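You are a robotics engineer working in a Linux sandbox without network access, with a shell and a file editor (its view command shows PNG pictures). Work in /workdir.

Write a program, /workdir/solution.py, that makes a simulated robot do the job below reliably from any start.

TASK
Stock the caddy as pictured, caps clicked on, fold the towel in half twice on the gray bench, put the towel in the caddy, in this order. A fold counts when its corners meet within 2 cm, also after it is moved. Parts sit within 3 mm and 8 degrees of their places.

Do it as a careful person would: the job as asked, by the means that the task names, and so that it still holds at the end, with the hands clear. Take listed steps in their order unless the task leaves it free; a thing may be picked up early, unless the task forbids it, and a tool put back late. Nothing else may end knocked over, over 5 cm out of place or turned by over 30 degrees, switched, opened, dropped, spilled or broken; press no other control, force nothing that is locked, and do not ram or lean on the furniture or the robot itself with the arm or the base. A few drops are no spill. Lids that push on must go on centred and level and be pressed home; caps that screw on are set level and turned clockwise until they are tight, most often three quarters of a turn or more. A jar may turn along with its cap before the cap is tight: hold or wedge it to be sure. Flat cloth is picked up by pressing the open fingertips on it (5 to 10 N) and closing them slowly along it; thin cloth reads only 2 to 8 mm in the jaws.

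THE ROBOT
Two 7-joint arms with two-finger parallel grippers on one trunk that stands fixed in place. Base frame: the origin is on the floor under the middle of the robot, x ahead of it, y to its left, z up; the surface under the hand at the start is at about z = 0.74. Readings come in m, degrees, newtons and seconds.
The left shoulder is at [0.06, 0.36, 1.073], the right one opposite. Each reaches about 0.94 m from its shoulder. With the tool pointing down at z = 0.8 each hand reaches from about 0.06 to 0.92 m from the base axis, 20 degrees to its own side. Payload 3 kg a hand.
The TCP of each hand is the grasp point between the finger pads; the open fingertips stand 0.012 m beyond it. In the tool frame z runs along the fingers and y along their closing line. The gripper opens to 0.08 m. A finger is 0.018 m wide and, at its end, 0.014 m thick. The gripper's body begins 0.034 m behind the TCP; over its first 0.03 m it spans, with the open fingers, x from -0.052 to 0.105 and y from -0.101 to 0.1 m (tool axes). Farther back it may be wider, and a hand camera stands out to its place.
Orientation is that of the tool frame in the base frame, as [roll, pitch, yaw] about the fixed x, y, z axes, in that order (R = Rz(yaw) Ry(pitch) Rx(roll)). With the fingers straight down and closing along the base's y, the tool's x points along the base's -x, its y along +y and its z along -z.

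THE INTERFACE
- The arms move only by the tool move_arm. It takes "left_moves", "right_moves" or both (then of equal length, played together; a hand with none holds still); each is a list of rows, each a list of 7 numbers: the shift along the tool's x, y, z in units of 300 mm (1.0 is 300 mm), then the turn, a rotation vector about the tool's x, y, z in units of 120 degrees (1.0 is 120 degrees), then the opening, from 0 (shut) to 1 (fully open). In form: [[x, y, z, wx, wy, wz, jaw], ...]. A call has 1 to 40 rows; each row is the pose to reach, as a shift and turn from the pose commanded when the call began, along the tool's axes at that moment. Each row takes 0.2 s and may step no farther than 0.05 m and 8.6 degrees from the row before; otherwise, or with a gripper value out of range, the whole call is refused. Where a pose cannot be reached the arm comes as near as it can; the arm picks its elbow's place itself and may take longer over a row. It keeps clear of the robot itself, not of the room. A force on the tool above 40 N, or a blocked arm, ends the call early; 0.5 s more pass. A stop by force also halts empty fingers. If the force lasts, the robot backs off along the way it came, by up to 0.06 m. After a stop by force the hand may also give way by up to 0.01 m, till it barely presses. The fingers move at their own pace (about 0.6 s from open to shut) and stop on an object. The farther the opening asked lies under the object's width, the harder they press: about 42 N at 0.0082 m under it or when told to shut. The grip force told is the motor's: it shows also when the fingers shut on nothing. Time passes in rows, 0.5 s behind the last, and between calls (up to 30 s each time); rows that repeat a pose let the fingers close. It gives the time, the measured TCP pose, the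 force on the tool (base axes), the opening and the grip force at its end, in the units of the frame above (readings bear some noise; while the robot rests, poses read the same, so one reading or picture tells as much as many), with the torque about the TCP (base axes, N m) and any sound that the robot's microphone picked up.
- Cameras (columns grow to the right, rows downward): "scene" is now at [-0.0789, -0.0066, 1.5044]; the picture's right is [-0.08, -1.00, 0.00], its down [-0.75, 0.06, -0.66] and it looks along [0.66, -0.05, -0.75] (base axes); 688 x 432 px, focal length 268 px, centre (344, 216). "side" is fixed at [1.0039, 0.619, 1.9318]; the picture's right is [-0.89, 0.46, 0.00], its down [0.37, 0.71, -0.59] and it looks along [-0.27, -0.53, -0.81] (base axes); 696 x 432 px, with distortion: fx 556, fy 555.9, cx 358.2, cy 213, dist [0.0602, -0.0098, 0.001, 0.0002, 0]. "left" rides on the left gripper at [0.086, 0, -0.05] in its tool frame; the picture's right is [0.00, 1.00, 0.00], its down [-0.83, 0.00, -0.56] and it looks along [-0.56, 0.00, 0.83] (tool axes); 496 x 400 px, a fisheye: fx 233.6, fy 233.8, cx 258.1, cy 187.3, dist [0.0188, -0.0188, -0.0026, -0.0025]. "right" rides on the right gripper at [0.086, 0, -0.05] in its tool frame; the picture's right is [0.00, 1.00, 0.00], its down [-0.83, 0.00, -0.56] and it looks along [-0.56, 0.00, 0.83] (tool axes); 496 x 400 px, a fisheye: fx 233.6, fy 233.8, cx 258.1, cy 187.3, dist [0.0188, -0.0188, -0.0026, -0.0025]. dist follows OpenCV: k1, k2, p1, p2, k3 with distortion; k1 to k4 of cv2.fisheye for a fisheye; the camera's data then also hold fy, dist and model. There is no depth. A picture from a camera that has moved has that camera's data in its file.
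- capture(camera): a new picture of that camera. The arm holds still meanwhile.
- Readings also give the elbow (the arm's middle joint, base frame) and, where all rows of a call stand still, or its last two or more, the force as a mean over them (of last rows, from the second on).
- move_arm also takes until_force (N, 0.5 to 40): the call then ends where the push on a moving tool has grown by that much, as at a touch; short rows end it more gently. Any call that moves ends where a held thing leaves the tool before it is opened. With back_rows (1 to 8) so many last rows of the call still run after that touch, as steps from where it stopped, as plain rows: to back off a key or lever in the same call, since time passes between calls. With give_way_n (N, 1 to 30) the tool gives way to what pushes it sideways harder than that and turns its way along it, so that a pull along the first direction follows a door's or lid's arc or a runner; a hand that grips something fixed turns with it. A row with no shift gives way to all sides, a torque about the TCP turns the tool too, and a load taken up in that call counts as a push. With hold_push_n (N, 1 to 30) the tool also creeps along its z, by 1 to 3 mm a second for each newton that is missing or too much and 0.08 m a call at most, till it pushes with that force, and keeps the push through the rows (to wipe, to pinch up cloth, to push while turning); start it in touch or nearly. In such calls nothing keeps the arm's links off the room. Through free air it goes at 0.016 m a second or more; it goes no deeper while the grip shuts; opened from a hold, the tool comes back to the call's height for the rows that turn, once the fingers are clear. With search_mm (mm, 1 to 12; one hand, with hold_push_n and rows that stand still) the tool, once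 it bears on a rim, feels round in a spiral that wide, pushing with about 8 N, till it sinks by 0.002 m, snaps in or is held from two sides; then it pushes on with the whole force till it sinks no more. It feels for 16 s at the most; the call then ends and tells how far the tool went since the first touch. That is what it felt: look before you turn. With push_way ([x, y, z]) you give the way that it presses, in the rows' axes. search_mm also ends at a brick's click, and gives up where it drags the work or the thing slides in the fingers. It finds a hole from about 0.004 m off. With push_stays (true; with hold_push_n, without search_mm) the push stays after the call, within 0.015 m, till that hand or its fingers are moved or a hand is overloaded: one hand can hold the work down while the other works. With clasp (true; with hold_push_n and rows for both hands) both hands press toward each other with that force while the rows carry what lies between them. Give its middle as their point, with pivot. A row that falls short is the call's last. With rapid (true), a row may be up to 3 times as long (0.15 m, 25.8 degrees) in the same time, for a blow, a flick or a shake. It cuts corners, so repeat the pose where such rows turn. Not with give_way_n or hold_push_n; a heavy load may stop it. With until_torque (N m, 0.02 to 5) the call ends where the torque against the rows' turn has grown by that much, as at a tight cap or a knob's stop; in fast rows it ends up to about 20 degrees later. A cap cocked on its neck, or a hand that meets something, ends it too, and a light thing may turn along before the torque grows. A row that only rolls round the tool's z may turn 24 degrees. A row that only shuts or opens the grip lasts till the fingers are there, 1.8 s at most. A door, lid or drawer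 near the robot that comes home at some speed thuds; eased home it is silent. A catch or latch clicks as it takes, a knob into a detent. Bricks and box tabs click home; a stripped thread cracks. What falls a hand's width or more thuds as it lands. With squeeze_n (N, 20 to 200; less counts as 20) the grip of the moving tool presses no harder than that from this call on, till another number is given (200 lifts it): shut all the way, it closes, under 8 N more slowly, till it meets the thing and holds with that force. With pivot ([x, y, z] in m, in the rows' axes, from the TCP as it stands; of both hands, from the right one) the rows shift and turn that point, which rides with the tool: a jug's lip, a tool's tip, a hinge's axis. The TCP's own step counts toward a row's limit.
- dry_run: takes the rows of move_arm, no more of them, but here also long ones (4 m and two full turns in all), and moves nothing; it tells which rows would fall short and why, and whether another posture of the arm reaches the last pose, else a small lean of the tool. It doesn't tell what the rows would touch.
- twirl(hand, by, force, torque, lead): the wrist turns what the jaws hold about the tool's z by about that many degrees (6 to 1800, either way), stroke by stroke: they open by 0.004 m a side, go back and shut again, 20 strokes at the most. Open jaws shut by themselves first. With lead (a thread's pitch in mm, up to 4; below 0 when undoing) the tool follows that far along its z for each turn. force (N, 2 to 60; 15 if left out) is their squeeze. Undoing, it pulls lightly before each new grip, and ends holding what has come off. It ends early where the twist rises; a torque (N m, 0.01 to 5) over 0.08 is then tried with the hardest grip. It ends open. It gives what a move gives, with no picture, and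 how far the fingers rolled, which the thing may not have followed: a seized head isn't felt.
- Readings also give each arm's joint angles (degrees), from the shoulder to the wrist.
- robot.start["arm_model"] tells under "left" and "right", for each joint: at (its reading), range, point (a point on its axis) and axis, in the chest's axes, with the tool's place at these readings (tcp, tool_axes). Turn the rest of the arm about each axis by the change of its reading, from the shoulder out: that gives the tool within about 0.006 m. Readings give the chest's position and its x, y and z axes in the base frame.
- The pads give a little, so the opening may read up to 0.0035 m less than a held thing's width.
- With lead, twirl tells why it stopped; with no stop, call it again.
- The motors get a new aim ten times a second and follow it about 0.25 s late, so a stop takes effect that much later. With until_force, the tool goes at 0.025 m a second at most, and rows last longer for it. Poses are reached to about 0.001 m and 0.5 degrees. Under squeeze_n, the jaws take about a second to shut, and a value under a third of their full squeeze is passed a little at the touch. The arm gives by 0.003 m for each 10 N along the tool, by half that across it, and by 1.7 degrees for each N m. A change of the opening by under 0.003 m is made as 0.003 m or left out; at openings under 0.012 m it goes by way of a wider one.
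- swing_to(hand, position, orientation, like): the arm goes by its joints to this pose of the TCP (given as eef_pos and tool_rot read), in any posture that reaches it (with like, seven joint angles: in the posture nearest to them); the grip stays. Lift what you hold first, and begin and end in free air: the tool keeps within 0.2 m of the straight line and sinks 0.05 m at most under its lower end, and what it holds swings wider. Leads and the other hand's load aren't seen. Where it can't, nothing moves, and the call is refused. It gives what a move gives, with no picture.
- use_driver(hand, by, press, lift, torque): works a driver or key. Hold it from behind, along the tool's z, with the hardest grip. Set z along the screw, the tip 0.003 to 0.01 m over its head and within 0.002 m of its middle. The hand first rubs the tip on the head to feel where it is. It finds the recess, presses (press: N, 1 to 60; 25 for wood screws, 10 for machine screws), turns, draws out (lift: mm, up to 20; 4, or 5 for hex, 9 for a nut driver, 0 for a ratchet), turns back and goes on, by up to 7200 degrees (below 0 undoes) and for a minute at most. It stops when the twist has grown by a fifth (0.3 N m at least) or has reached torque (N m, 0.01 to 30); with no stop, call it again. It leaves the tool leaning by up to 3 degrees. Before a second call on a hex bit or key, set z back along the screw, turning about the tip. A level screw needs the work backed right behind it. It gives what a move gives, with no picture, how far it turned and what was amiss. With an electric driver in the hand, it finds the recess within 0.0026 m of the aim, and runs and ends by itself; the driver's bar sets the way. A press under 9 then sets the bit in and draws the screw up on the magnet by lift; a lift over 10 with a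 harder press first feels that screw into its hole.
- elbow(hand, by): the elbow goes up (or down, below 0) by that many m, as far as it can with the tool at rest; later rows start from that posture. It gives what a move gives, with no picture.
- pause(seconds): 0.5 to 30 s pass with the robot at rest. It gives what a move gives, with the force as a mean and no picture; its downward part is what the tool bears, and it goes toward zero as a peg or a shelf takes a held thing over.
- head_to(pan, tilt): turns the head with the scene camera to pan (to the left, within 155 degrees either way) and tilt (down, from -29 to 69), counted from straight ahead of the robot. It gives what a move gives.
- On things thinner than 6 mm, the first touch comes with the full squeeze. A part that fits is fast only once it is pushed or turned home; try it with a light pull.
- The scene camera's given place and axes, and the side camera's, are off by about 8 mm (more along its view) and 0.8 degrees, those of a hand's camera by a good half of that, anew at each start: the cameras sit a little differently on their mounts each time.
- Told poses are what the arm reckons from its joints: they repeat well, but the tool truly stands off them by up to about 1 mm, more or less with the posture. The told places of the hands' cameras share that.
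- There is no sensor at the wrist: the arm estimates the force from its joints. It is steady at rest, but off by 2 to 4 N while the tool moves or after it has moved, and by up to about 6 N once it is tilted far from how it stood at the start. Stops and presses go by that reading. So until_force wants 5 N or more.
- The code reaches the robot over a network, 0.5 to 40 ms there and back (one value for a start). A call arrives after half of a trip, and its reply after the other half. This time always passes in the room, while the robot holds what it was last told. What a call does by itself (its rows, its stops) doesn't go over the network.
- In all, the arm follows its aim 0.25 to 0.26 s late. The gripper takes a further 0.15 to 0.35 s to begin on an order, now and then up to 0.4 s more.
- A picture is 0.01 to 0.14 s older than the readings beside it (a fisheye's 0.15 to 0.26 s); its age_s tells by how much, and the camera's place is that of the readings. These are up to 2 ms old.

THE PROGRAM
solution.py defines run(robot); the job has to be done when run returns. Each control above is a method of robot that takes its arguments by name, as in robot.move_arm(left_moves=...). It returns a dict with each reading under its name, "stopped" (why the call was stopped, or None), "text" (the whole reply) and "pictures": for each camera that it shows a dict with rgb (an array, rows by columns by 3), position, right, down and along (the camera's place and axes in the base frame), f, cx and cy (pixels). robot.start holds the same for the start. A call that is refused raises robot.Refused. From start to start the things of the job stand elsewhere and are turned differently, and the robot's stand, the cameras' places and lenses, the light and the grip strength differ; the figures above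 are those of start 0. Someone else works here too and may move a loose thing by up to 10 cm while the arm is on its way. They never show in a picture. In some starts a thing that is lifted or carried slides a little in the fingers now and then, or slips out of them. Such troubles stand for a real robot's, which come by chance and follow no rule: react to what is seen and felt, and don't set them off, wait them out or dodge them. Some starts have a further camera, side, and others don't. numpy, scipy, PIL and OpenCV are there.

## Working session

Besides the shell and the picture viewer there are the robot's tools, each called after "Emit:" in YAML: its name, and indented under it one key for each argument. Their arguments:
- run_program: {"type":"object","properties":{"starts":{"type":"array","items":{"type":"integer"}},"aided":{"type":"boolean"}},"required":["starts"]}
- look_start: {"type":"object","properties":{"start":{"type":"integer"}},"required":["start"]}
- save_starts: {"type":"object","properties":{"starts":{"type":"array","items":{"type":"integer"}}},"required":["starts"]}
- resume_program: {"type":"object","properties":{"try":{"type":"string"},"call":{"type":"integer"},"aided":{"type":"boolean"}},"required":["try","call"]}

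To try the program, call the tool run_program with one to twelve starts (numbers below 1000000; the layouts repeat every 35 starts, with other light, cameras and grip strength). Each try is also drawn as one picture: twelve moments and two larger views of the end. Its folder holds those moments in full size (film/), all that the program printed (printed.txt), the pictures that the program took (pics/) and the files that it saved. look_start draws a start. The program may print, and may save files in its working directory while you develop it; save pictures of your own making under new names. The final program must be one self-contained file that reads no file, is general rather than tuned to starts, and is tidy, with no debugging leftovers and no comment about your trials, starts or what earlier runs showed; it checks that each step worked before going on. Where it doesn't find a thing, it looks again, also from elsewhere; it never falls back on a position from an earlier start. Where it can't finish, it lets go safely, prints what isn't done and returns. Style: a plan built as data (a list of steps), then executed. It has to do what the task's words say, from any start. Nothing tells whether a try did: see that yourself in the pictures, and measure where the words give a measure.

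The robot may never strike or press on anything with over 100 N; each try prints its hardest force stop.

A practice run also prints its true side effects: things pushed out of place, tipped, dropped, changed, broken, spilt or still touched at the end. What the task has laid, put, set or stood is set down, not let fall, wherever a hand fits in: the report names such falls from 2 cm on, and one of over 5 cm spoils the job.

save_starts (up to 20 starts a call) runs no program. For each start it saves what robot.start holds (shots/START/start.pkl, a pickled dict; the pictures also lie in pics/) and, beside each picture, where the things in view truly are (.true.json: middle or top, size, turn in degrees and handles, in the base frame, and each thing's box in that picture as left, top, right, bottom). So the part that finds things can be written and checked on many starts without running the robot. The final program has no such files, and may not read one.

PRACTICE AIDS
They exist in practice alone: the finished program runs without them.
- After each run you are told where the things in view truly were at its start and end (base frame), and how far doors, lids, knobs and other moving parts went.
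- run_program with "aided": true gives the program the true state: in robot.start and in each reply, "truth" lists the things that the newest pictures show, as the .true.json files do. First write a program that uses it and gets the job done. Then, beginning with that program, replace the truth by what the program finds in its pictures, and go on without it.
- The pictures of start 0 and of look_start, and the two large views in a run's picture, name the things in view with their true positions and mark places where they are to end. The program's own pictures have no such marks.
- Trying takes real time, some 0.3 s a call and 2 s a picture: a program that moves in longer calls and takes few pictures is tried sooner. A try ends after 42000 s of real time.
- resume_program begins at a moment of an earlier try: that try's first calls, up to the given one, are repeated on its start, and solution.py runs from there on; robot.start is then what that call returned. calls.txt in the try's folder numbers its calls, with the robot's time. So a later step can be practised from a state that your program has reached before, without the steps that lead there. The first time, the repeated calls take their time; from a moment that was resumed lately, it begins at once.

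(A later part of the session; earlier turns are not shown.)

```bash
cd /workdir && cat src/f_stock.py
```

```text
# ---------------------------------------------------------------- looking around

# Where each hand looks, from the towel's middle: (ahead, to the left), yaw, tilt, distance.
GOODS_TOUR = [((-0.04, 0.31), 0, 10, 0.29), ((-0.04, 0.31), -90, 10, 0.29), ((-0.04, 0.29), -175, 15, 0.29),
              ((-0.06, 0.12), -170, 0, 0.23), ((0.0, 0.1), -85, 20, 0.24), ((-0.08, 0.14), 0, 0, 0.23)]
CADDY_TOUR = [((-0.04, -0.03), 0, 10, 0.29), ((-0.02, -0.03), 90, 10, 0.29), ((0.0, -0.05), 175, 15, 0.29),
              ((-0.08, -0.25), 170, 0, 0.23), ((0.0, -0.25), 85, 20, 0.24), ((-0.08, -0.25), 0, 0, 0.23)]
FLAT = (0.006, 0.006, 0.0002, 0.2, 0.2, 6)
SLID = (0.006, 0.006, 0.0002, 0.2, 0.2, 0.01)
SURE = 5


class Lookout:
    """Finds things with the cameras and takes the hands about above them."""

    def __init__(self, robot):
        self.body = Body(robot)
        self.scene = Scene(self.body.arms)
        self.held = None

    def go(self, goals, jaw=None):
        paths = [[self.body.tcp(hand), *self.body.route(hand, goal, 0)] for hand, goal in goals.items()]
        self.body.travel(goals, max(self.scene.headroom(path, self.held) for path in paths), jaw)

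    def parking(self, hand):
        return pose((0.38, 0.5 * SIDE[hand], 1.05), down(-60 * SIDE[hand]))

    def park(self, hand, twist=15):
        """Takes the empty hand aside, and its arm to within so many degrees of a plain posture."""
        if not self.body.is_at(hand, self.parking(hand)):
            self.go({hand: self.parking(hand)}, OPEN)
        if self.body.twist(hand) > twist:
            self.body.unwind(hand, self.parking(hand))

    def make_way(self, hand):
        """Parks the other hand, and this one, too, if it is empty and its arm has wound itself up."""
        self.park(OTHER[hand])
        if not self.held and self.body.twist(hand) > 90:
            self.park(hand)

    def tour(self, tours):
        """The hands' views from each of their stations."""
        views = {hand: [] for hand in tours}
        for stations in zip(*tours.values()):
            self.go({hand: self.scene.viewpoint(hand, self.scene.middle + (*offset, 0), *how)
                     for hand, (offset, *how) in zip(tours, stations)}, OPEN)
            for hand in tours:
                views[hand].append(self.body.look(hand))
        return views

    def look_at(self, hand, target, yaw, tilt=0, distance=0.2):
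        self.make_way(hand)
        self.go({hand: self.scene.viewpoint(hand, target, yaw, tilt, distance)}, None if self.held else OPEN)
        return self.body.look(hand)

    def find_towel(self):
        """Finds the towel, about which the work lies, with the head's camera."""
        robot = self.body.robot
        for pan, tilt in (None, None), (0, 45), (-25, 45), (25, 45), (0, 60):
            if pan is not None:
                self.body.travel({hand: self.parking(hand) for hand in HANDS}, 1.0)
                robot.head_to(pan=pan, tilt=tilt)
            view = View(robot.capture(camera="scene")["pictures"]["scene"])
            grid = np.mgrid[0.1:1.1:0.01, -0.8:0.8:0.01, BENCH:1].transpose(1, 2, 3, 0)[:, :, 0]
            orange = view.sample("orange", grid)
            votes = 2 * ndimage.uniform_filter(orange, 32) - ndimage.uniform_filter(orange, 42)
            if votes.max() > 0.9:
                self.scene.middle = grid.reshape(-1, 3)[votes.argmax()]
                self.scene.towel.place = pose(self.scene.middle + 0.001 * Z, UPRIGHT)
                return
        raise Trouble("the towel is not in sight")

    def survey(self):
        """Sights the hand cameras in and finds everything."""
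        for hand in HANDS:
            if self.body.twist(hand) > 45:
                self.park(hand)
        views = self.tour({"left": GOODS_TOUR, "right": CADDY_TOUR})
        for hand in HANDS:
            if not self.body.mount[hand].any():
                self.body.mount[hand] = calibrate(views[hand])
                views[hand] = [view.corrected(self.body.mount[hand]) for view in views[hand]]
        scene, inner = self.scene, views["left"][3:] + views["right"][:3]
        if self.find_flat(scene.towel, inner, scene.middle, 0.12) and scene.caddy.place is None:
            scene.middle = at_height(scene.towel.place[:3, 3], BENCH)
        self.find_leaflet(inner)
        self.find_flat(scene.board, views["left"][:3], scene.middle + 0.32 * Y, 0.14)
        self.find_flat(scene.tub, views["left"][:3], scene.middle + (0.15, 0.48, 0), 0.18)
        outer = [self.unhidden(view) for view in views["right"][3:]]
        if not self.find_flat(scene.caddy, outer, scene.middle - 0.33 * Y, 0.12):
            self.find_caddy()
        scene.move_caddy(scene.caddy.place)
        loose = [thing for thing in scene.goods if thing.seat is None]
        for thing in loose:
            thing.place = None
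        self.find_loose(loose, views["left"], (-0.23, 0.0), (0.27, 0.62))
        self.find_loose([thing for thing in loose if thing.place is None], views["right"], (-0.23, -0.55), (0.27, 0.1))
        for thing in loose:
            if thing.place is not None and (thing.kind is CAP or (thing.kind is BOTTLE and tilt_of(thing.place) < 5)):
                thing.doubt = 180

    def find_flat(self, thing, views, near, span, strictness=1.0):
        fits = [hunt(thing.kind, thing.colour, views, near, span)]
        if thing.place is not None:
            fits.append(refine(thing.kind.shape, thing.colour, views, thing.place, FLAT, reaches=(9, 5, 3, 2)))
        place, share = max(fits, key=lambda fit: fit[1])
        found = share > strictness * thing.kind.sure
        if found:
            thing.place = place
        return found

    def find_leaflet(self, views):
        """Finds the line of the leaflet's foot, then its ends."""
        place = hunt(LEAFLET, "white", views, self.scene.middle + 0.305 * X, 0.065)[0]
        shifts = np.outer(np.arange(-0.15, 0.15, 0.004), place[:3, 1])
        place = shifted(place, shifts[contrast(LEAFLET.shape, "white", views, place, shifts, 0.005).argmax()])
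        place, share = refine(LEAFLET.shape, "white", views, place, FLAT)
        if share > LEAFLET.sure:
            self.scene.leaflet.place = place

    def find_caddy(self):
        """Finds the caddy from two sides; where glare hides much of its rim, a fainter fit from three will do."""
        near = self.scene.middle - 0.33 * Y if self.scene.caddy.place is None else self.scene.caddy.place[:3, 3]
        views = []
        for yaw, distance, strictness in (90, 0.28, None), (0, 0.28, 1.0), (160, 0.2, 0.6):
            views.append(self.unhidden(self.look_at("right", near - 0.05 * X, yaw, 10, distance)))
            if strictness and self.find_flat(self.scene.caddy, views, near, 0.14, strictness):
                return self.scene.move_caddy(self.scene.caddy.place)
        raise Trouble("the caddy is not in sight")

    def follow_caddy(self, view):
        """Takes down a small shift of the caddy; tells whether the view shows it about where it was."""
        views = [self.unhidden(view)]
        place, share = max((refine(CADDY.shape, "white", views, self.scene.caddy.place, FLAT, reaches=reaches)
                            for reaches in ((3, 2, 2), (8, 5, 3, 2))), key=lambda fit: fit[1])
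        if share > CADDY.sure:
            self.scene.move_caddy(place)
        return share > CADDY.sure

    def unhidden(self, view, but=None):
        """The view without what is held and what stands in the caddy."""
        if self.held:
            view = view.without(apply(view.tool @ inverse(self.held.grasp), self.held.thing.kind.shape.cloud))
        for thing in self.scene.goods:
            if thing.seat is not None and thing is not but:
                view = view.without(thing.cloud())
        return view

    def find_loose(self, things, views, low, high):
        """Looks for the things between two corners, counted from the towel's middle."""
        scene, fits = self.scene, {}
        for thing in things:
            kind, colour = thing.kind, thing.colour
            if colour not in fits:
                size = 0.03 if kind is CAP else 0.05
                spots = blobs(colour, views, scene.middle[:2] + low, scene.middle[:2] + high, size)
                fits[colour] = [hunt(kind, colour, views, spot, 0.032 if kind is BOTTLE else 0.016,
                                     (0.001, max(scene.ground(spot), BOARD_TOP) - BENCH)) for spot in spots]
            taken = [t.place[:3, 3] for t in scene.goods if t.place is not None and t is not thing]
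            free = [(place, share) for place, share in fits[colour]
                    if share > kind.sure and all(norm((place[:3, 3] - p)[:2]) > 0.015 for p in taken)
                    and any(view.sample(colour, apply(place, 0.6 * kind.shape.cloud)).mean() > 0.1 for view in views)]
            if free:
                self.note(thing, max(free, key=lambda fit: fit[1])[0], views)

    def note(self, thing, place, views):
        """Takes down a loose thing's place, with the way that a cap opens or a label faces."""
        place = self.scene.settled(thing.kind, place)
        place = refine(thing.kind.shape, thing.colour, views, place, FLAT, reaches=(3, 2))[0]
        thing.place, thing.doubt = self.scene.settled(thing.kind, place), 0
        if thing.kind is CAP:
            place, evidence = hollow_end_down(thing.place, views)
            thing.place, thing.doubt = self.scene.settled(CAP, place), 180 * (evidence < 0.6)
        if thing.kind is BOTTLE and tilt_of(thing.place) < 5:
            thing.place, thing.doubt = label_forward(thing.place, thing.colour, views)

    def look_around(self, thing, hand):
        """Finds a thing anew near where it was, from two sides, or three while its label or hollow is unseen."""
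        near, views = thing.place[:3, 3], []
        corner = (near - self.scene.middle)[:2]
        facing = bearing(-self.body.tcp(hand)[:3, 0])
        yaws = bearing(near - self.body.arms[hand].base) + np.array([-55, 55, -150 * SIDE[hand]])
        for yaw in sorted(yaws[:2], key=lambda yaw: abs(wrap(yaw - facing))) + [yaws[2]]:
            views.append(self.unhidden(self.look_at(hand, near, yaw, -15 if thing.kind is BOTTLE else -5, 0.2)))
            if len(views) > 1:
                thing.place = None
                self.find_loose([thing], views, corner - 0.13, corner + 0.13)
                if thing.place is not None and thing.doubt <= SURE:
                    return
        if thing.place is None:
            raise Trouble(f"the {thing.name} is not where it was")
        thing.doubt *= thing.doubt > 2 * SURE


# ---------------------------------------------------------------- stocking the caddy

CAP_ON_NECK = 0.0405
SQUEEZE = {BOTTLE: 30, BLOCK: 30, CAP: 200}
PLAY = {BOTTLE: 0.0024, BLOCK: 0.0014, CAP: 0.002}
PROBES = [(0, 0), (-1, 0), (1, 0), (0, 1), (0, -1), (1.5, 1), (-1.5, -1), (1.5, -1), (-1.5, 1)]
MEETING = np.array([0.45, 0.0, 1.0])
STILL = (0.001, 0.001, 0.0002, 0.2, 0.2, 0.5)


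class Stocker(Lookout):
    """Brings the goods to their seats, by way of a free spot where one grip will not do."""

    def seat_of(self, thing, bottle):
        """Where the thing belongs, in the base frame."""
        if bottle:
            return pose(bottle.place[:3, 3] + CAP_ON_NECK * Z, UPRIGHT)
        spot = (*POCKETS[thing.colour], BAY[2] + thing.kind.lift(UPRIGHT))
        return self.scene.caddy.place @ pose(spot, turn(Z, 180 if thing.kind is BOTTLE else 90))

    def stock(self, name, on=None):
        thing, bottle = self.scene.named(name), on and self.scene.named(on)
        for moves in range(8):
            if thing.place is None:
                raise Trouble(f"the {name} is not in sight")
            if thing.seat is not None and (self.press_cap(thing) if bottle else self.check_seat(thing)):
                return
            if thing.doubt > SURE:
                self.look_around(thing, self.scene.nearer_hand(thing.place[:3, 3]))
            carry, finish = self.next_carry(thing, bottle, bold=moves > 0)
            if carry is None:
                self.draw_clear(thing)
            elif self.pick(carry):
                finish(carry)
        raise Trouble(f"the {name} cannot be brought to its seat")

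    def next_carry(self, thing, bottle, bold):
        """The next move toward the seat and its second half; if bold, an awkward grip comes before a change of spot."""
        scene, seat = self.scene, self.seat_of(thing, bottle)
        turns = {BOTTLE: [0], BLOCK: [0, 180], CAP: ROUND}[thing.kind]
        if thing.doubt <= SURE:
            carry = scene.plan(thing, ["right"],
                               lambda spin: [seat @ spun(Z, a - spin * (thing.kind is CAP)) for a in turns], 15)
            if carry:
                return carry, lambda carry: self.insert(carry, bottle)
        if thing.kind is CAP and tilt_of(thing.place) > 125:
            for awkward, hand in itertools.product((False, True), HANDS):
                carry = scene.plan(thing, [hand], lambda spin: [thing.place], awkward=awkward)
                if carry:
                    return carry, self.turn_over
        others = [t for t in scene.goods if t is not thing and t.seat is None and t.place is not None]
        others = [t for t in others if norm(t.place[:3, 3] - thing.place[:3, 3]) < 0.13]
        others.sort(key=lambda t: norm(t.place[:3, 3] - thing.place[:3, 3]))
        ways = [(thing, 0, False)] + [(thing, 0, True)] * bold
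        ways += [(thing, 90, False), (thing, 0, True), (thing, 90, True)]
        ways += [(t, lean, awkward) for awkward in (False, True) for t in others for lean in (0, 90, 180)]
        for mover, lean, awkward in ways:
            offs = (0, -7, 7, -14, 14) if mover.kind is CAP else (0,)
            leans = [side + off for side in {lean, wrap(-lean)} for off in offs]
            for spots in filter(len, scene.free_spots(mover, ready=mover is thing and lean == 0)):
                carry = scene.plan(mover, HANDS, scene.stage(mover, spots, leans), awkward=awkward)
                if carry:
                    return carry, self.set_down
        return None, None

    def draw_clear(self, thing):
        """Draws a low thing that no grip can get at toward more room, under the fingertips."""
        body, (hand, tool), way = self.body, self.scene.press_on(thing), self.scene.way_out(thing)
        if tool is None or way is None:
            raise Trouble(f"no grip is free on the {thing.name}")
        self.make_way(hand)
        self.go({hand: shifted(tool, 0.02 * Z)}, STRADDLE)
        body.shift([hand], -0.026 * Z, step=0.002, until_force=5)
        push = {"hold_push_n": 6, "push_way": (-body.tcp(hand)[2, :3]).tolist()}
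        body.move({hand: body.tcp(hand)}, rows=5, **push)
        body.shift([hand], way, step=0.004, **push)
        body.shift([hand], 0.07 * Z, step=0.01)
        thing.place = shifted(thing.place, way)
        self.look_around(thing, hand)

    def pick(self, carry):
        """Takes the thing, unless a last look shows it elsewhere than planned."""
        body, thing, hand = self.body, carry.thing, carry.hand
        self.make_way(hand)
        self.scene.shunned[hand].append(thing.place @ carry.reach)
        self.go({hand: backed(thing.place @ carry.reach, 0.1)}, carry.opening)
        self.scene.shunned[hand].pop()
        slack = SLID if thing.kind is BOTTLE and tilt_of(thing.place) < 5 else FLAT
        place, share = refine(thing.kind.shape, thing.colour, [body.look(hand)], thing.place, slack)
        if share < 0.7 * thing.kind.sure or norm(place[:3, 3] - thing.place[:3, 3]) > 0.005:
            self.look_around(thing, hand)
            return False
        tool = place @ carry.reach
        body.move({hand: backed(tool, 0.065)})
        if body.move({hand: tool}, until_force=9) or norm(body.tcp(hand)[:3, 3] - tool[:3, 3]) > 0.003:
            body.move({hand: backed(tool, 0.1)})
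            self.scene.shunned[hand].append(tool)
            raise Trouble(f"something is in the way to the {thing.name}")
        body.move({hand: tool}, jaw=0, rows=3, squeeze_n=SQUEEZE[thing.kind])
        self.held = carry
        thing.taken_from.append(place[:3, 3])
        self.check_grip()
        body.shift([hand], 0.02 * Z, step=0.01)
        self.check_grip()
        return True

    def check_grip(self):
        if abs(self.body.width(self.held.hand) + 0.001 - self.held.width) > 0.004:
            raise Trouble(f"the {self.held.thing.name} is not in the grip")

    def bring(self, aim):
        """Carries the held thing to the pose that aim() gives for its grip; returns the view from there."""
        for _ in range(4):
            try:
                self.go({self.held.hand: aim()})
                return self.look_at_grip()
            except Trouble as trouble:
                self.look_at_grip()
                if "blocked" in str(trouble):
                    break
        raise Trouble(f"the {self.held.thing.name} cannot be carried there")

    def look_at_grip(self):
        """A view that tells whether the held thing has slid in the fingers."""
        carry, thing = self.held, self.held.thing
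        view = self.body.look(carry.hand)
        self.check_grip()
        guess = view.tool @ inverse(carry.grasp)
        place, gain = in_fingers(thing.kind.shape, view, guess)
        slid = (place[:3, 3] - guess[:3, 3]) @ view.tool[:3, :3]
        if gain > (0.15 if thing.kind is BOTTLE else 0.05):
            askew = abs(slid[0]) > 0.004 or angle_between(place, guess) > 6
            guess = place if askew else shifted(guess, slid[2] * view.tool[:3, 2])
        if thing.kind is BOTTLE and tilt_of(guess) < 20:
            guess = guess @ spun(Z, label_turn(guess, view) or 0)
        carry.grasp = inverse(guess) @ view.tool
        return view

    def let_go(self):
        carry, hand = self.held, self.held.hand
        carry.thing.place = self.body.tcp(hand) @ inverse(carry.grasp)
        self.body.move({hand: self.body.tcp(hand)}, jaw=carry.width + 0.01)
        self.held = None
        self.body.shift([hand], 0.07 * Z, step=0.015)

    def set_down(self, carry):
        """Sets the held thing down at the carry's goal without pressing it, and finds it there."""
        body, hand, thing = self.body, carry.hand, carry.thing
        planned = carry.goal @ carry.grasp

        def aim(above):
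            tool = planned
            if thing.kind is not CAP and tilt_of(carry.goal) < 10:
                lean = np.cross((tool @ inverse(carry.grasp))[:3, 2], Z) @ tool[:3, 1]
                tool = tool @ spun(Y, np.degrees(lean))
            lowest = min(apply(tool @ inverse(carry.grasp), thing.kind.shape.cloud)[:, 2].min(),
                         corners_of(hand_parts(0, carry.opening), tool)[:, 2].min())
            return shifted(tool, (self.scene.ground(carry.goal[:3, 3]) + above - lowest) * Z)

        self.bring(lambda: aim(0.03))
        body.move({hand: aim(0.01)}, step=0.01)
        body.move({hand: aim(0.002)}, step=0.002, until_force=5)
        self.let_go()
        self.look_around(thing, hand)

    def turn_over(self, carry):
        """Passes the held cap to the other hand, which takes it crosswise from its closed end and sets it down."""
        body, scene, cap, giver = self.body, self.scene, carry.thing, carry.hand
        taker = OTHER[giver]
        giving, taking = (turn(Y, roll) @ down(90 * SIDE[hand], 90) for hand, roll in ((giver, -45), (taker, -135)))

        def offer():
            return pose(MEETING, giving @ turn(Y, -np.degrees(np.arctan2(carry.grasp[2, 0], carry.grasp[2, 2]))))

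        def take(short):
            return backed(pose((body.tcp(giver) @ inverse(carry.grasp))[:3, 3], taking), short)

        self.bring(offer)
        self.go({giver: offer()})
        self.go({taker: take(0.1)}, carry.width + 0.022)
        self.look_at_grip()
        body.move({taker: take(0.04)})
        if body.move({taker: take(0.007)}, until_force=9):
            body.move({taker: take(0.1)})
            raise Trouble(f"the {cap.name} cannot be passed on")
        body.move({taker: body.tcp(taker)}, jaw=0, rows=3, squeeze_n=SQUEEZE[CAP])
        if abs(body.width(taker) + 0.001 - carry.width) > 0.004:
            body.move({taker: body.tcp(taker)}, jaw=carry.width + 0.022)
            body.move({taker: take(0.1)})
            raise Trouble(f"the {cap.name} cannot be passed on")
        body.move({giver: body.tcp(giver)}, jaw=carry.width + 0.02)
        body.move({giver: backed(body.tcp(giver), 0.1)}, step=0.02)
        grasp = pose(0.007 * Z, down())
        self.held = carry = Carry(cap, taker, grasp, grasp, carry.width, carry.width + 0.01, None)
        self.make_way(taker)
        for spots in filter(len, scene.free_spots(cap, ready=True)):
            goals = np.array(scene.stage(cap, spots, [0])(0))
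            cost = scene.cost_of(taker, goals @ grasp, carry.width, [cap])[0]
            if np.isfinite(cost.min()):
                carry.goal = goals[cost.argmin()]
                return self.set_down(carry)
        raise Trouble(f"no spot is free for the {cap.name}")

    def aside(self):
        """A free spot for the held thing, in reach of the hand that holds it."""
        hard, soft = self.scene.free_spots(self.held.thing, ready=self.held.hand == "right")
        return next((spot for spot in hard if norm((spot - self.body.arms[self.held.hand].base)[:2]) < 0.76), soft[0])

    def insert(self, carry, bottle):
        """Sets the held thing into its pocket or onto its bottle."""
        body, scene, thing, hand = self.body, self.scene, carry.thing, carry.hand
        depth = 0.012 if bottle else POCKET_DEPTH
        turn_in_seat = inverse(self.seat_of(thing, bottle)) @ carry.goal

        def aim(above):
            return shifted(self.seat_of(thing, bottle) @ turn_in_seat @ carry.grasp, above * Z)

        def over_caddy():
            return aim(0.04) if bottle else shifted(aim(0.1), 0.04 * scene.caddy.place[:3, 0])

        if not self.follow_caddy(self.bring(over_caddy)):
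            self.find_caddy()
            self.bring(over_caddy)
        for _ in range(2):
            if not np.isfinite(scene.cost_of(hand, aim(0)[None], carry.width, [thing, bottle])[0][0]):
                break
            body.move({hand: [aim(body.tcp(hand)[2, 3] - aim(0)[2, 3]), aim(depth + 0.015)]})
            view = self.unhidden(self.look_at_grip(), bottle)
            if bottle:
                bottle.place = refine(BOTTLE.shape, bottle.colour, [view], bottle.place, STILL)[0]
            else:
                scene.move_caddy(refine(CADDY.shape, "white", [view], scene.caddy.place, STILL, reaches=(3, 2, 2))[0])
            body.clicked = False
            if self.feel_in(aim(0), depth):
                if bottle and not body.clicked:
                    tool = body.tcp(hand)
                    body.move({hand: tool}, rows=8, hold_push_n=28, push_way=(-tool[2, :3]).tolist())
                self.let_go()
                thing.seat = inverse(scene.caddy.place) @ self.seat_of(thing, bottle)
                return scene.move_caddy(scene.caddy.place)
        raise Trouble(f"the {thing.name} does not go in")

    def feel_in(self, home, depth):
        """Lowers the held thing gently toward home, and round about where it meets the rim; tells whether it sank."""
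        body, hand = self.body, self.held.hand
        ahead = level(home[:3, 0]) * PLAY[self.held.thing.kind]
        clear = []
        for x, y in PROBES:
            tool = shifted(home, x * ahead + y * np.cross(Z, ahead))
            if body.move({hand: clear + [shifted(tool, (depth + 0.003) * Z)]}, step=0.01, until_force=15):
                break
            body.move({hand: shifted(tool, -0.003 * Z)}, step=0.002, until_force=6)
            if 0.004 < body.tcp(hand)[2, 3] - home[2, 3] < depth - 0.005:
                body.move({hand: body.tcp(hand)}, rows=8, hold_push_n=12, push_way=(-tool[2, :3]).tolist())
            self.check_grip()
            if body.tcp(hand)[2, 3] - home[2, 3] < depth - 0.008:
                return True
            clear = [shifted(tool, (depth + 0.002) * Z)]
        body.shift([hand], 0.015 * Z, step=0.005)
        return False

    def check_seat(self, thing):
        """Looks from the side whether the thing stands in its pocket; a bottle whose label faces off is loose again."""
        scene, side = self.scene, -np.sign(POCKETS[thing.colour][1] - 0.06)
        for yaw, tilt in (80 * side, -10), (0, 0), (130 * side, -10):
            view = self.look_at("right", thing.place[:3, 3], yaw, tilt, 0.2)
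            self.follow_caddy(view)
            view = self.unhidden(view, thing)
            place, share = refine(thing.kind.shape, thing.colour, [view], thing.place, SLID)
            if share > 0.7 * thing.kind.sure and norm(place[:3, 3] - thing.place[:3, 3]) < 0.004:
                off = (thing.kind is BOTTLE and label_turn(place, view)) or 0
                if abs(off) > 5.5:
                    thing.place, thing.seat = scene.caddy.place @ thing.seat @ spun(Z, off), None
                return abs(off) <= 5.5
        thing.seat = None
        raise Trouble(f"the {thing.name} is not in its seat")

    def press_cap(self, cap):
        """Presses the cap with both fingertips unless it has been heard to click."""
        body = self.body
        top = pose(cap.place[:3, 3] + 0.02 * Z, body.tcp("right")[:3, :3])
        for _ in range(2):
            if body.clicked:
                break
            self.go({"right": shifted(top, 0.015 * Z)}, 0.013)
            body.move({"right": shifted(top, -0.004 * Z)}, until_force=6)
            body.move({"right": body.tcp("right")}, rows=10, hold_push_n=30)
            body.shift(["right"], 0.04 * Z, step=0.01)
        if not body.clicked:
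            cap.seat = None
            raise Trouble(f"the {cap.name} does not click")
        return True

    def free_hands(self):
        """Lets go of what is held at a free spot, and raises the hands."""
        body = self.body
        if self.held and body.width(self.held.hand) > 0.008:
            hand = self.held.hand
            body.shift([hand], 0.03 * Z, step=0.01)
            above = pose(self.aside() + 0.13 * Z, body.tcp(hand)[:3, :3])
            body.move({hand: body.route(hand, above, 0.96)})
            body.shift([hand], -0.115 * Z, until_force=5)
            self.let_go()
        self.held = None
        for hand in HANDS:
            body.rise(hand, 0.93)

    def look_again(self):
        if self.scene.middle is not None:
            self.survey()
```

```bash
cd /workdir && cat src/e_scene.py src/h_plan.py
```

```text
# ---------------------------------------------------------------- what stands on the bench, and how to take it

@dataclasses.dataclass(eq=False)
class Thing:
    """place is in the base frame; seat, in the caddy's, is set once it is stocked; doubt is of its turn, in degrees."""
    name: str
    kind: Kind
    colour: str
    place: np.ndarray = None
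    seat: np.ndarray = None
    doubt: float = 0.0
    taken_from: list = dataclasses.field(default_factory=list)

    def cloud(self):
        return apply(self.place, self.kind.shape.cloud)

    def covers(self, points):
        return np.all(abs(apply(inverse(self.place), points)[..., :2]) < self.kind.shape.cloud.max(0)[:2], -1)


@dataclasses.dataclass
class Carry:
    """A hand comes to reach, holds the thing at grasp (both in the thing's frame) and sets it down at goal."""
    thing: Thing
    hand: str
    grasp: np.ndarray
    reach: np.ndarray
    width: float
    opening: float
    goal: np.ndarray


def hand_parts(inner, opening):
    """Boxes that bound the hand, endless toward the wrist: x from, x to, |y| from, |y| to, z of the front."""
    a, b = inner / 2, opening / 2
    return np.array([(-0.009, 0.009, a, b + 0.0145, 0.012), (-0.0105, 0.0105, a, b + 0.021, -0.008),
                     (-0.0105, 0.0105, a, b + 0.027, -0.018), (-0.032, 0.032, 0, 0.102, -0.034),
                     (0, 0.106, 0, 0.018, -0.034), (-0.052, 0.05, 0, 0.05, -0.04)], np.float32)


def corners_of(parts, tools):
    local = np.array([(x, s * y, z) for *xs, y0, y1, z in parts for x in xs for y in (y0, y1) for s in (-1, 1)])
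    return local @ tools[..., :3, :3].swapaxes(-1, -2) + tools[..., None, :3, 3]


def gap_to(parts, tools, points):
    """For each tool pose, the least distance from the hand's parts to the points."""
    if len(tools) > 20:
        return np.concatenate([gap_to(parts, tools[i:i + 20], points) for i in range(0, len(tools), 20)])
    local = (points.astype(np.float32) - tools[:, None, :3, 3].astype(np.float32)) @ tools[:, :3, :3].astype(np.float32)
    x, y, z = local[..., 0], abs(local[..., 1]), local[..., 2]
    squares = [(x - np.clip(x, x0, x1)) ** 2 + (y - np.clip(y, y0, y1)) ** 2 + np.maximum(z - front, 0) ** 2
               for x0, x1, y0, y1, front in parts]
    return np.sqrt(np.min(squares, (0, 2), initial=1.0))


def backed(tool, by):
    return shifted(tool, -by * tool[:3, 2])


def grasps_of(kind, widths, spots, rolls=(0,)):
    """Grips across the thing's axis: the tool in its frame as it holds and as it takes, width, spin, pitch and cost.

    widths gives the width at each spin about the axis; each spot is (height, set back, set aside, cost)."""
    grasps = []
    for pitch, (height, back, aside, cost) in itertools.product(range(-180, 180, 5), spots):
        for spin, width in widths.items():
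            tool = pose(height * Z, down(spin, pitch)) @ pose((aside, 0, -back), UPRIGHT)
            if gap_to(hand_parts(0, 0)[3:], tool[None], kind.shape.cloud[::3])[0] > 0.0025:
                grasps += [(tool, tool @ spun(X, roll), width, spin, pitch, cost + (roll != 0)) for roll in rolls]
    return [np.array(column) for column in zip(*grasps)]


ROUND = range(0, 360, 15)
GRASPS = {
    BOTTLE: grasps_of(BOTTLE, dict.fromkeys(ROUND, 0.036),
                      [(0.004, 0, 0, 0), (0.0125, 0, 0, 0.1), (0.0165, 0, 0, 0.4)] +
                      [(height, back, 0, 1 + 60 * back) for height in (0.01, -0.004, -0.018, -0.03)
                       for back in (0.002, 0.006, 0.0095)]),
    BLOCK: grasps_of(BLOCK, {0: 0.0246, 90: 0.0396, 180: 0.0246, 270: 0.0396},
                     [(0.012, 0.002, 0, 0), (0.012, 0.007, 0, 0.1), (0.02, 0.003, 0, 0.3), (0.02, 0.007, 0, 0.5)] +
                     [(height, 0.01, 0, 1) for height in (-0.018, 0, 0.018)], (0, -10, 10)),
    CAP: grasps_of(CAP, dict.fromkeys(ROUND, 0.026),
                   [(0, back, 0, 30 * back) for back in (0.002, 0.0045, 0.007)] +
                   [(0, back, aside, 1 + 50 * back) for back in (0.005, 0.009, 0.0125) for aside in (-0.005, 0, 0.005)],
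                   (0, -10, 10))}
GAZE = np.array([-0.44, 0.0, 0.9])
STRADDLE = 0.018


class Scene:
    """The things as last seen, and the room that they leave to a hand."""

    def __init__(self, arms):
        self.arms = arms
        self.towel, self.caddy = Thing("towel", TOWEL, "orange"), Thing("caddy", CADDY, "white")
        self.board, self.tub = Thing("board", BOARD, "wood"), Thing("tub", TUB, "blue")
        self.goods = [Thing("polish bottle", BOTTLE, "yellow"), Thing("cleaner bottle", BOTTLE, "green"),
                      Thing("first cap", CAP, "black"), Thing("second cap", CAP, "black"),
                      Thing("red block", BLOCK, "red"), Thing("blue block", BLOCK, "blue")]
        self.leaflet = Thing("leaflet", LEAFLET, "white")
        self.middle = None
        self.shunned = {hand: [] for hand in HANDS}

    def named(self, name):
        return next(thing for thing in self.goods if thing.name == name)

    def nearer_hand(self, point):
        """The right hand wherever it has room to look round a point, else the left."""
        return "right" if norm((point - self.arms["right"].base)[:2]) < 0.66 else "left"

    def move_caddy(self, place):
        self.caddy.place = place
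        for thing in self.goods:
            if thing.seat is not None:
                thing.place = place @ thing.seat

    def ground(self, points):
        """The height of what a thing would rest on under each point."""
        height = np.full(np.shape(points)[:-1], BENCH)
        for thing in (self.towel, self.board, self.tub, self.caddy):
            if thing.place is not None:
                height = np.where(thing.covers(points), thing.cloud()[:, 2].max(), height)
        if self.caddy.place is not None:
            in_bay = np.all(abs(apply(inverse(self.caddy.place), points) - BAY)[..., :2] < BAY_SIZE / 2, -1)
            height = np.where(in_bay, self.caddy.place[2, 3] + BAY[2], height)
        return height

    def settled(self, kind, place):
        """The place, set flat on its ground where it nearly is so; a round thing that does not stand gets a level y."""
        rot, tilt, snap = place[:3, :3], tilt_of(place), 18 if kind is BOTTLE else 12
        if kind is not BLOCK and snap < tilt < 180 - snap:
            rot = turn(Z, bearing(rot[:, 2])) @ turn(Y, tilt)
        axis = np.argmax(abs(rot[2]))
        up = rot[:, axis] * np.sign(rot[2, axis])
        if up[2] > np.cos(np.radians(snap if kind is CAP or tilt < snap else 5)):
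            rot = Rotation.from_rotvec(np.cross(up, Z) / np.sinc(np.arccos(min(up[2], 1)) / np.pi)).as_matrix() @ rot
            height = self.ground(place[:3, 3]) + kind.lift(rot)
            if abs(height - place[2, 3]) < 0.004:
                return pose(at_height(place[:3, 3], height), rot)
        return pose(place[:3, 3], rot)

    def obstacles(self, but=()):
        clouds = [t.cloud() for t in (*self.goods, self.tub) if t.place is not None and t not in but]
        clouds += [apply(t.place, t.kind.shape.middles) for t in (self.board, self.caddy) if t.place is not None]
        return np.vstack(clouds + [np.zeros((1, 3))])

    def leaflet_gap(self, points):
        """How far the points keep from the leaflet; till it is found, from all the room behind the towel."""
        place, half = self.leaflet.place, 0.22
        if place is None:
            place, half = pose(self.middle + 0.225 * X, turn(Y, -70)), 0.35
        local = apply(inverse(place), points)
        return np.max([local[..., 2], abs(local[..., 1]) - half, points[..., 2] - BENCH - 0.28], 0)

    def leaflet_room(self, tools):
        """How far the open hand keeps from the leaflet at each pose."""
        parts = hand_parts(0, OPEN)
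        gap = self.leaflet_gap(corners_of(parts, tools)).min(1)
        if self.leaflet.place is None:
            return gap
        return np.minimum(gap, gap_to(parts, tools, apply(self.leaflet.place, LEAFLET.shape.middles[::2])) - 0.005)

    def room(self, hand, tools):
        """Degrees left to the joints' ends; it runs out, too, toward the bench, the things and the robot's body."""
        arm = self.arms[hand]
        q, room = arm.solve(tools)
        wrist, flange = arm.forward(q)[3][:, 4], tools[:, :3, 3] - 0.2 * tools[:, :3, 2]
        things = spatial.cKDTree(self.obstacles())
        gaps = [wrist[:, 2] - BENCH - 0.1, self.leaflet_room(tools) - 0.01]
        for point, radius in (wrist, 0.1), (flange, 0.06):
            gaps += [self.leaflet_gap(point) - radius, things.query(point, distance_upper_bound=0.2)[0] - radius]
        for post, radius in (np.zeros(3), 0.14), (self.arms[OTHER[hand]].base, 0.21):
            gaps += [norm((point - post)[:, :2]) - radius for point in (wrist, flange)]
        gap = np.min(gaps, 0)
        return np.minimum(room, np.where(gap > 0, 5 + 500 * gap, 100 * gap - 1)), q

    def cost_of(self, hand, tools, width, but):
        """What speaks against each pose of a hand with its fingers just open around a thing, and its free room."""
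        parts = hand_parts(width, width + 0.008)
        corners = corners_of(parts, tools)
        fine = (corners[..., 2] - self.ground(corners)).min(1) > 0.002 + 0.012 * abs(tools[:, 2, 1])
        for failed in self.shunned[hand]:
            fine &= ((norm(tools[:, :3, 3] - failed[:3, 3]) > 0.03)
                     | (np.sum(tools[:, :3, :3] * failed[:3, :3], (1, 2)) < 2.6))
        fine = np.flatnonzero(fine)
        cost, gap = np.full(len(tools), np.inf), np.zeros(len(tools))
        if len(fine):
            room, q = self.room(hand, tools[fine])
            for by in -0.1 * tools[fine, :3, 2], 0.08 * Z:
                away = tools[fine]
                away[:, :3, 3] += by
                room = np.minimum(room, self.arms[hand].solve(away, q, 8)[1] + 3)
            points = self.obstacles(but)
            points = points[spatial.cKDTree(tools[fine, :3, 3]).query(points)[0] < 0.17]
            gap[fine] = gap_to(parts, tools[fine], points)
            roll, lean = abs(self.arms[hand].roll(q)), 180 - tilt_of(tools[fine])
            folded = ramp(norm(self.arms[hand].wrist(tools[fine])[:, :2]), 0.42, 0.34) * ramp(lean, 20, 45)
            cost[fine] = np.where((room > 5) & (gap[fine] > 0.002) & (lean < 76) & (folded < 1),
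                                  (lean / 40) ** 2 + lean / 100 + roll / 400 + 2 * folded + 2 * ramp(room, 15, 5)
                                  + 2 * ramp(gap[fine], 0.012, 0.002) ** 2, np.inf)
        return cost, gap

    def plan(self, thing, hands, goals, pitches=180, awkward=False):
        """The best way to carry the thing to one of the places that goals(spin) lists; None if there is none."""
        grasps, reaches, widths, spins, pitch, extra = GRASPS[thing.kind]
        places = [thing.place] + [thing.place @ spun(X, 180)] * (thing.kind is BLOCK)
        picks = []
        for hand, place, width in itertools.product(hands, places, np.unique(widths)):
            tools = place @ reaches
            each = np.flatnonzero((widths == width) & (abs(pitch) <= pitches) & ((extra >= 1) == awkward)
                                  & (tilt_of(tools) > (145 if awkward else 120)) & (abs(tools[:, 2, 1]) < 0.3))
            cost, gap = self.cost_of(hand, tools[each], width, [thing])
            cost += extra[each] + 3 * abs(tools[each, 2, 1])
            picks += [(c, hand, place, k, g) for c, k, g in zip(cost, each, gap) if np.isfinite(c)]
        best, least, known = None, np.inf, {}
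        for cost, hand, place, k, gap in sorted(picks, key=lambda pick: pick[0]):
            if cost >= least:
                break
            options = np.array(goals(spins[k]))
            tools = options @ grasps[k]
            key = hand, widths[k], np.round(tools[0] + 1e-6, 4).tobytes()
            if key not in known:
                known[key] = self.cost_of(hand, tools, widths[k], [thing])[0]
            total = cost + known[key] + abs(wrap(tilt_of(options), 90)) / 8
            if total.min() < least:
                least, best = total.min(), (place, Carry(
                    thing, hand, grasps[k], reaches[k], widths[k], widths[k] + np.clip(gap + 0.005, 0.008, 0.022),
                    options[total.argmin()]))
        if best is None:
            return None
        thing.place = best[0]
        return best[1]

    def headroom(self, path, held=None):
        """The height at which a hand, with what it holds, clears everything along the path."""
        path = np.array([blend(a, b, s) for a, b in zip(path, path[1:]) for s in np.linspace(0, 1, 5)])
        points = self.obstacles([held.thing] if held else [])
        lean = np.sin(np.radians(tilt_of(path))).max()
        near = spatial.cKDTree(path[:, :2, 3]).query(points[:, :2])[0] < 0.14 + 0.15 * lean
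        lowest = corners_of(hand_parts(0, OPEN), path)[..., 2].min(1)
        if held:
            lowest = np.minimum(lowest, [apply(t, held.thing.kind.shape.cloud)[:, 2].min()
                                         for t in path @ inverse(held.grasp)])
        return points[near, 2].max(initial=BENCH + 0.02) + 0.02 + (path[:, 2, 3] - lowest).max()

    def free_spots(self, thing, ready):
        """Level spots with room about them: a few on hard ground, and one on the towel, which creeps under a load.

        A thing that is ready for its seat needs little room, in the right hand's reach; any other needs a new spot."""
        spots = self.middle + np.mgrid[-0.12:0.15:0.02, -0.12:0.51:0.02, 0:1].reshape(3, -1).T
        heights = self.ground(spots[:, None] + np.insert(circle(0.064, 12), 2, 0, 1))
        spots[:, 2] = heights[:, 0]
        others = self.obstacles([thing])
        free = spatial.cKDTree(others[others[:, 2] > BOARD_TOP + 0.002, :2]).query(spots[:, :2])[0]
        stretch = {hand: abs(norm((spots - arm.base)[:, :2]) - 0.56) for hand, arm in self.arms.items()}
        near, far = np.sort(list(stretch.values()), 0)
        on_towel = self.towel.covers(spots[:, None] + np.insert(circle(0.11, 12), 2, 0, 1))
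        soft = on_towel.all(1)
        even = (np.ptp(heights, 1) == 0) & (soft == on_towel.any(1))
        for old in [] if ready else [thing.place[:3, 3], *thing.taken_from[-2:]]:
            even &= norm((spots - old)[:, :2]) > 0.07
        costs = np.where(even, 3 * np.maximum(0.13 - free, 0) + np.maximum(far if ready else near, 0.08), np.inf)
        fit = (free > 0.065) & (stretch["right"] < 0.2) if ready else (free > 0.115) & (near < 0.13)
        hard = []
        for i in np.argsort(costs):
            if even[i] and fit[i] and not soft[i] and all(norm(spots[i] - spot) > 0.07 for spot in hard):
                hard.append(spots[i])
        return hard[:3], [spots[np.argmin(costs + 10 * ~soft + far)]]

    def press_on(self, thing):
        """The hand and the pose (None if none is free) that set both fingertips on a low thing, astride if it rolls."""
        middle, axis, heights = thing.place[:3, 3], bearing(thing.place[:3, 2]), thing.cloud()[:, 2]
        rolls = thing.kind is not BLOCK and 45 < tilt_of(thing.place) < 135
        leans, yaws = (range(-24, 25, 6), (0, 180)) if rolls else ([0], ROUND)
        offs = [0] if thing.kind is CAP else (0, -0.015, 0.015)
        top = (heights.max() - middle[2] + 0.012) * Z
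        ways = np.array(list(itertools.product(offs, leans, yaws, range(-40, 41, 5))))
        tools = np.array([pose(middle + off * heading(axis), turn(heading(axis), lean))
                          @ pose(top, down(axis + yaw, pitch)) for off, lean, yaw, pitch in ways])
        costs = {hand: self.cost_of(hand, tools, STRADDLE, [thing])[0] + 100 * abs(ways[:, 0]) for hand in HANDS}
        hand = min(HANDS, key=lambda hand: costs[hand].min())
        return hand, tools[costs[hand].argmin()] if np.ptp(heights) < 0.045 and np.isfinite(costs[hand].min()) else None

    def way_out(self, thing):
        """The short slide along its ground that gives the thing most room within easy reach; None if none is free."""
        middle, cloud, others = thing.place[:3, 3], thing.cloud(), self.obstacles([thing])
        every, tall = spatial.cKDTree(others), spatial.cKDTree(others[others[:, 2] > BOARD_TOP + 0.002, :2])

        def is_free(way):
            ahead, left, _ = middle + way - self.middle
            return (ahead > -0.16 and abs(left) < 0.54 and self.leaflet_gap(cloud + way).min() > 0.01
                    and self.towel.covers(cloud + way).sum() <= self.towel.covers(cloud).sum()
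                    and min(every.query(cloud + share * way)[0].min() for share in (0.2, 0.6, 1)) > 0.004)

        def ease(way):
            stretch = min(abs(norm((middle + way - arm.base)[:2]) - 0.55) for arm in self.arms.values())
            room = min(tall.query((middle + way)[:2])[0], self.leaflet_gap(middle + way) / 2, 0.13)
            return room - max(stretch, 0.1) / 2

        return max(filter(is_free, (0.05 * heading(angle) for angle in ROUND)), key=ease, default=None)

    def stage(self, thing, spots, leans):
        """Places on the spots, the thing leaning so about the fingers' closing line; if lying, its top to the robot."""
        def goals(spin):
            rots = [turn(Y, lean) @ turn(Z, -spin) for lean in leans]
            return [pose(spot + Z * lift, turned_rot) for spot in spots
                    for rot, lift in zip(rots, map(thing.kind.lift, rots))
                    for turned_rot in turned(rot, 0, 360, 20) if abs(rot[2, 2]) > 0.5 or turned_rot[0, 2] < -0.3]
        return goals

    def viewpoint(self, hand, target, yaw, tilt, distance):
        """The pose in reach that comes nearest to showing the target from that side and distance."""
        changes = np.array(list(itertools.product(range(-180, 180, 20), (0, 15, -12), (0, 0.05, 0.1, 0.2))))
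        inward = level(self.arms[hand].base - target)
        rots = [down(yaw + turn_by, tilt + tilt_by) for turn_by, tilt_by, _ in changes]
        tools = np.array([pose(target - rot @ (GAZE * distance + CAMERA) + inward * back, rot)
                          for rot, back in zip(rots, changes[:, 2])])
        tools[:, 2, 3] = np.maximum(tools[:, 2, 3], 0.875)
        room = self.room(hand, tools)[0]
        costs = abs(changes) @ (1 / 30, 1 / 15, 15) + 2 * ramp(room, 15, 3) + np.maximum(3 - room, 0) * 10
        return tools[costs.argmin()]


# ---------------------------------------------------------------- the job

PLAN = [
    ("find the work", Folder.find_towel),
    ("look the bench over", Folder.survey),
    ("stock the polish bottle", Folder.stock, "polish bottle"),
    ("stock the cleaner bottle", Folder.stock, "cleaner bottle"),
    ("cap the polish bottle", Folder.stock, "first cap", "polish bottle"),
    ("cap the cleaner bottle", Folder.stock, "second cap", "cleaner bottle"),
    ("stock the red block", Folder.stock, "red block"),
    ("stock the blue block", Folder.stock, "blue block"),
    ("fold the towel in half", Folder.fold_once),
    ("fold it in half again", Folder.fold_again),
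    ("find the caddy again", Folder.find_caddy),
    ("slide the towel next to the caddy", Folder.line_up),
    ("stroke it flat", Folder.smooth),
    ("line it up with the caddy", Folder.line_up),
    ("draw it into the caddy", Folder.draw_in),
    ("lay it flat in the bay", Folder.square_up),
]
TRIES = 4


def carry_out(worker, what, step, *arguments):
    """Tries a step, each time after the first with free hands and a new look; tells whether it is done."""
    for attempt in range(TRIES):
        try:
            if attempt:
                worker.free_hands()
                worker.look_again()
            step(worker, *arguments)
            return True
        except (Trouble, worker.body.robot.Refused) as trouble:
            print(f"{what}: {trouble}")
    return False


def run(robot):
    worker = Folder(robot)
    undone = list(itertools.dropwhile(lambda step: carry_out(worker, *step), PLAN))
    worker.free_hands()
    print("Not done: " + ", ".join(step[0] for step in undone) if undone else "Done.")
```

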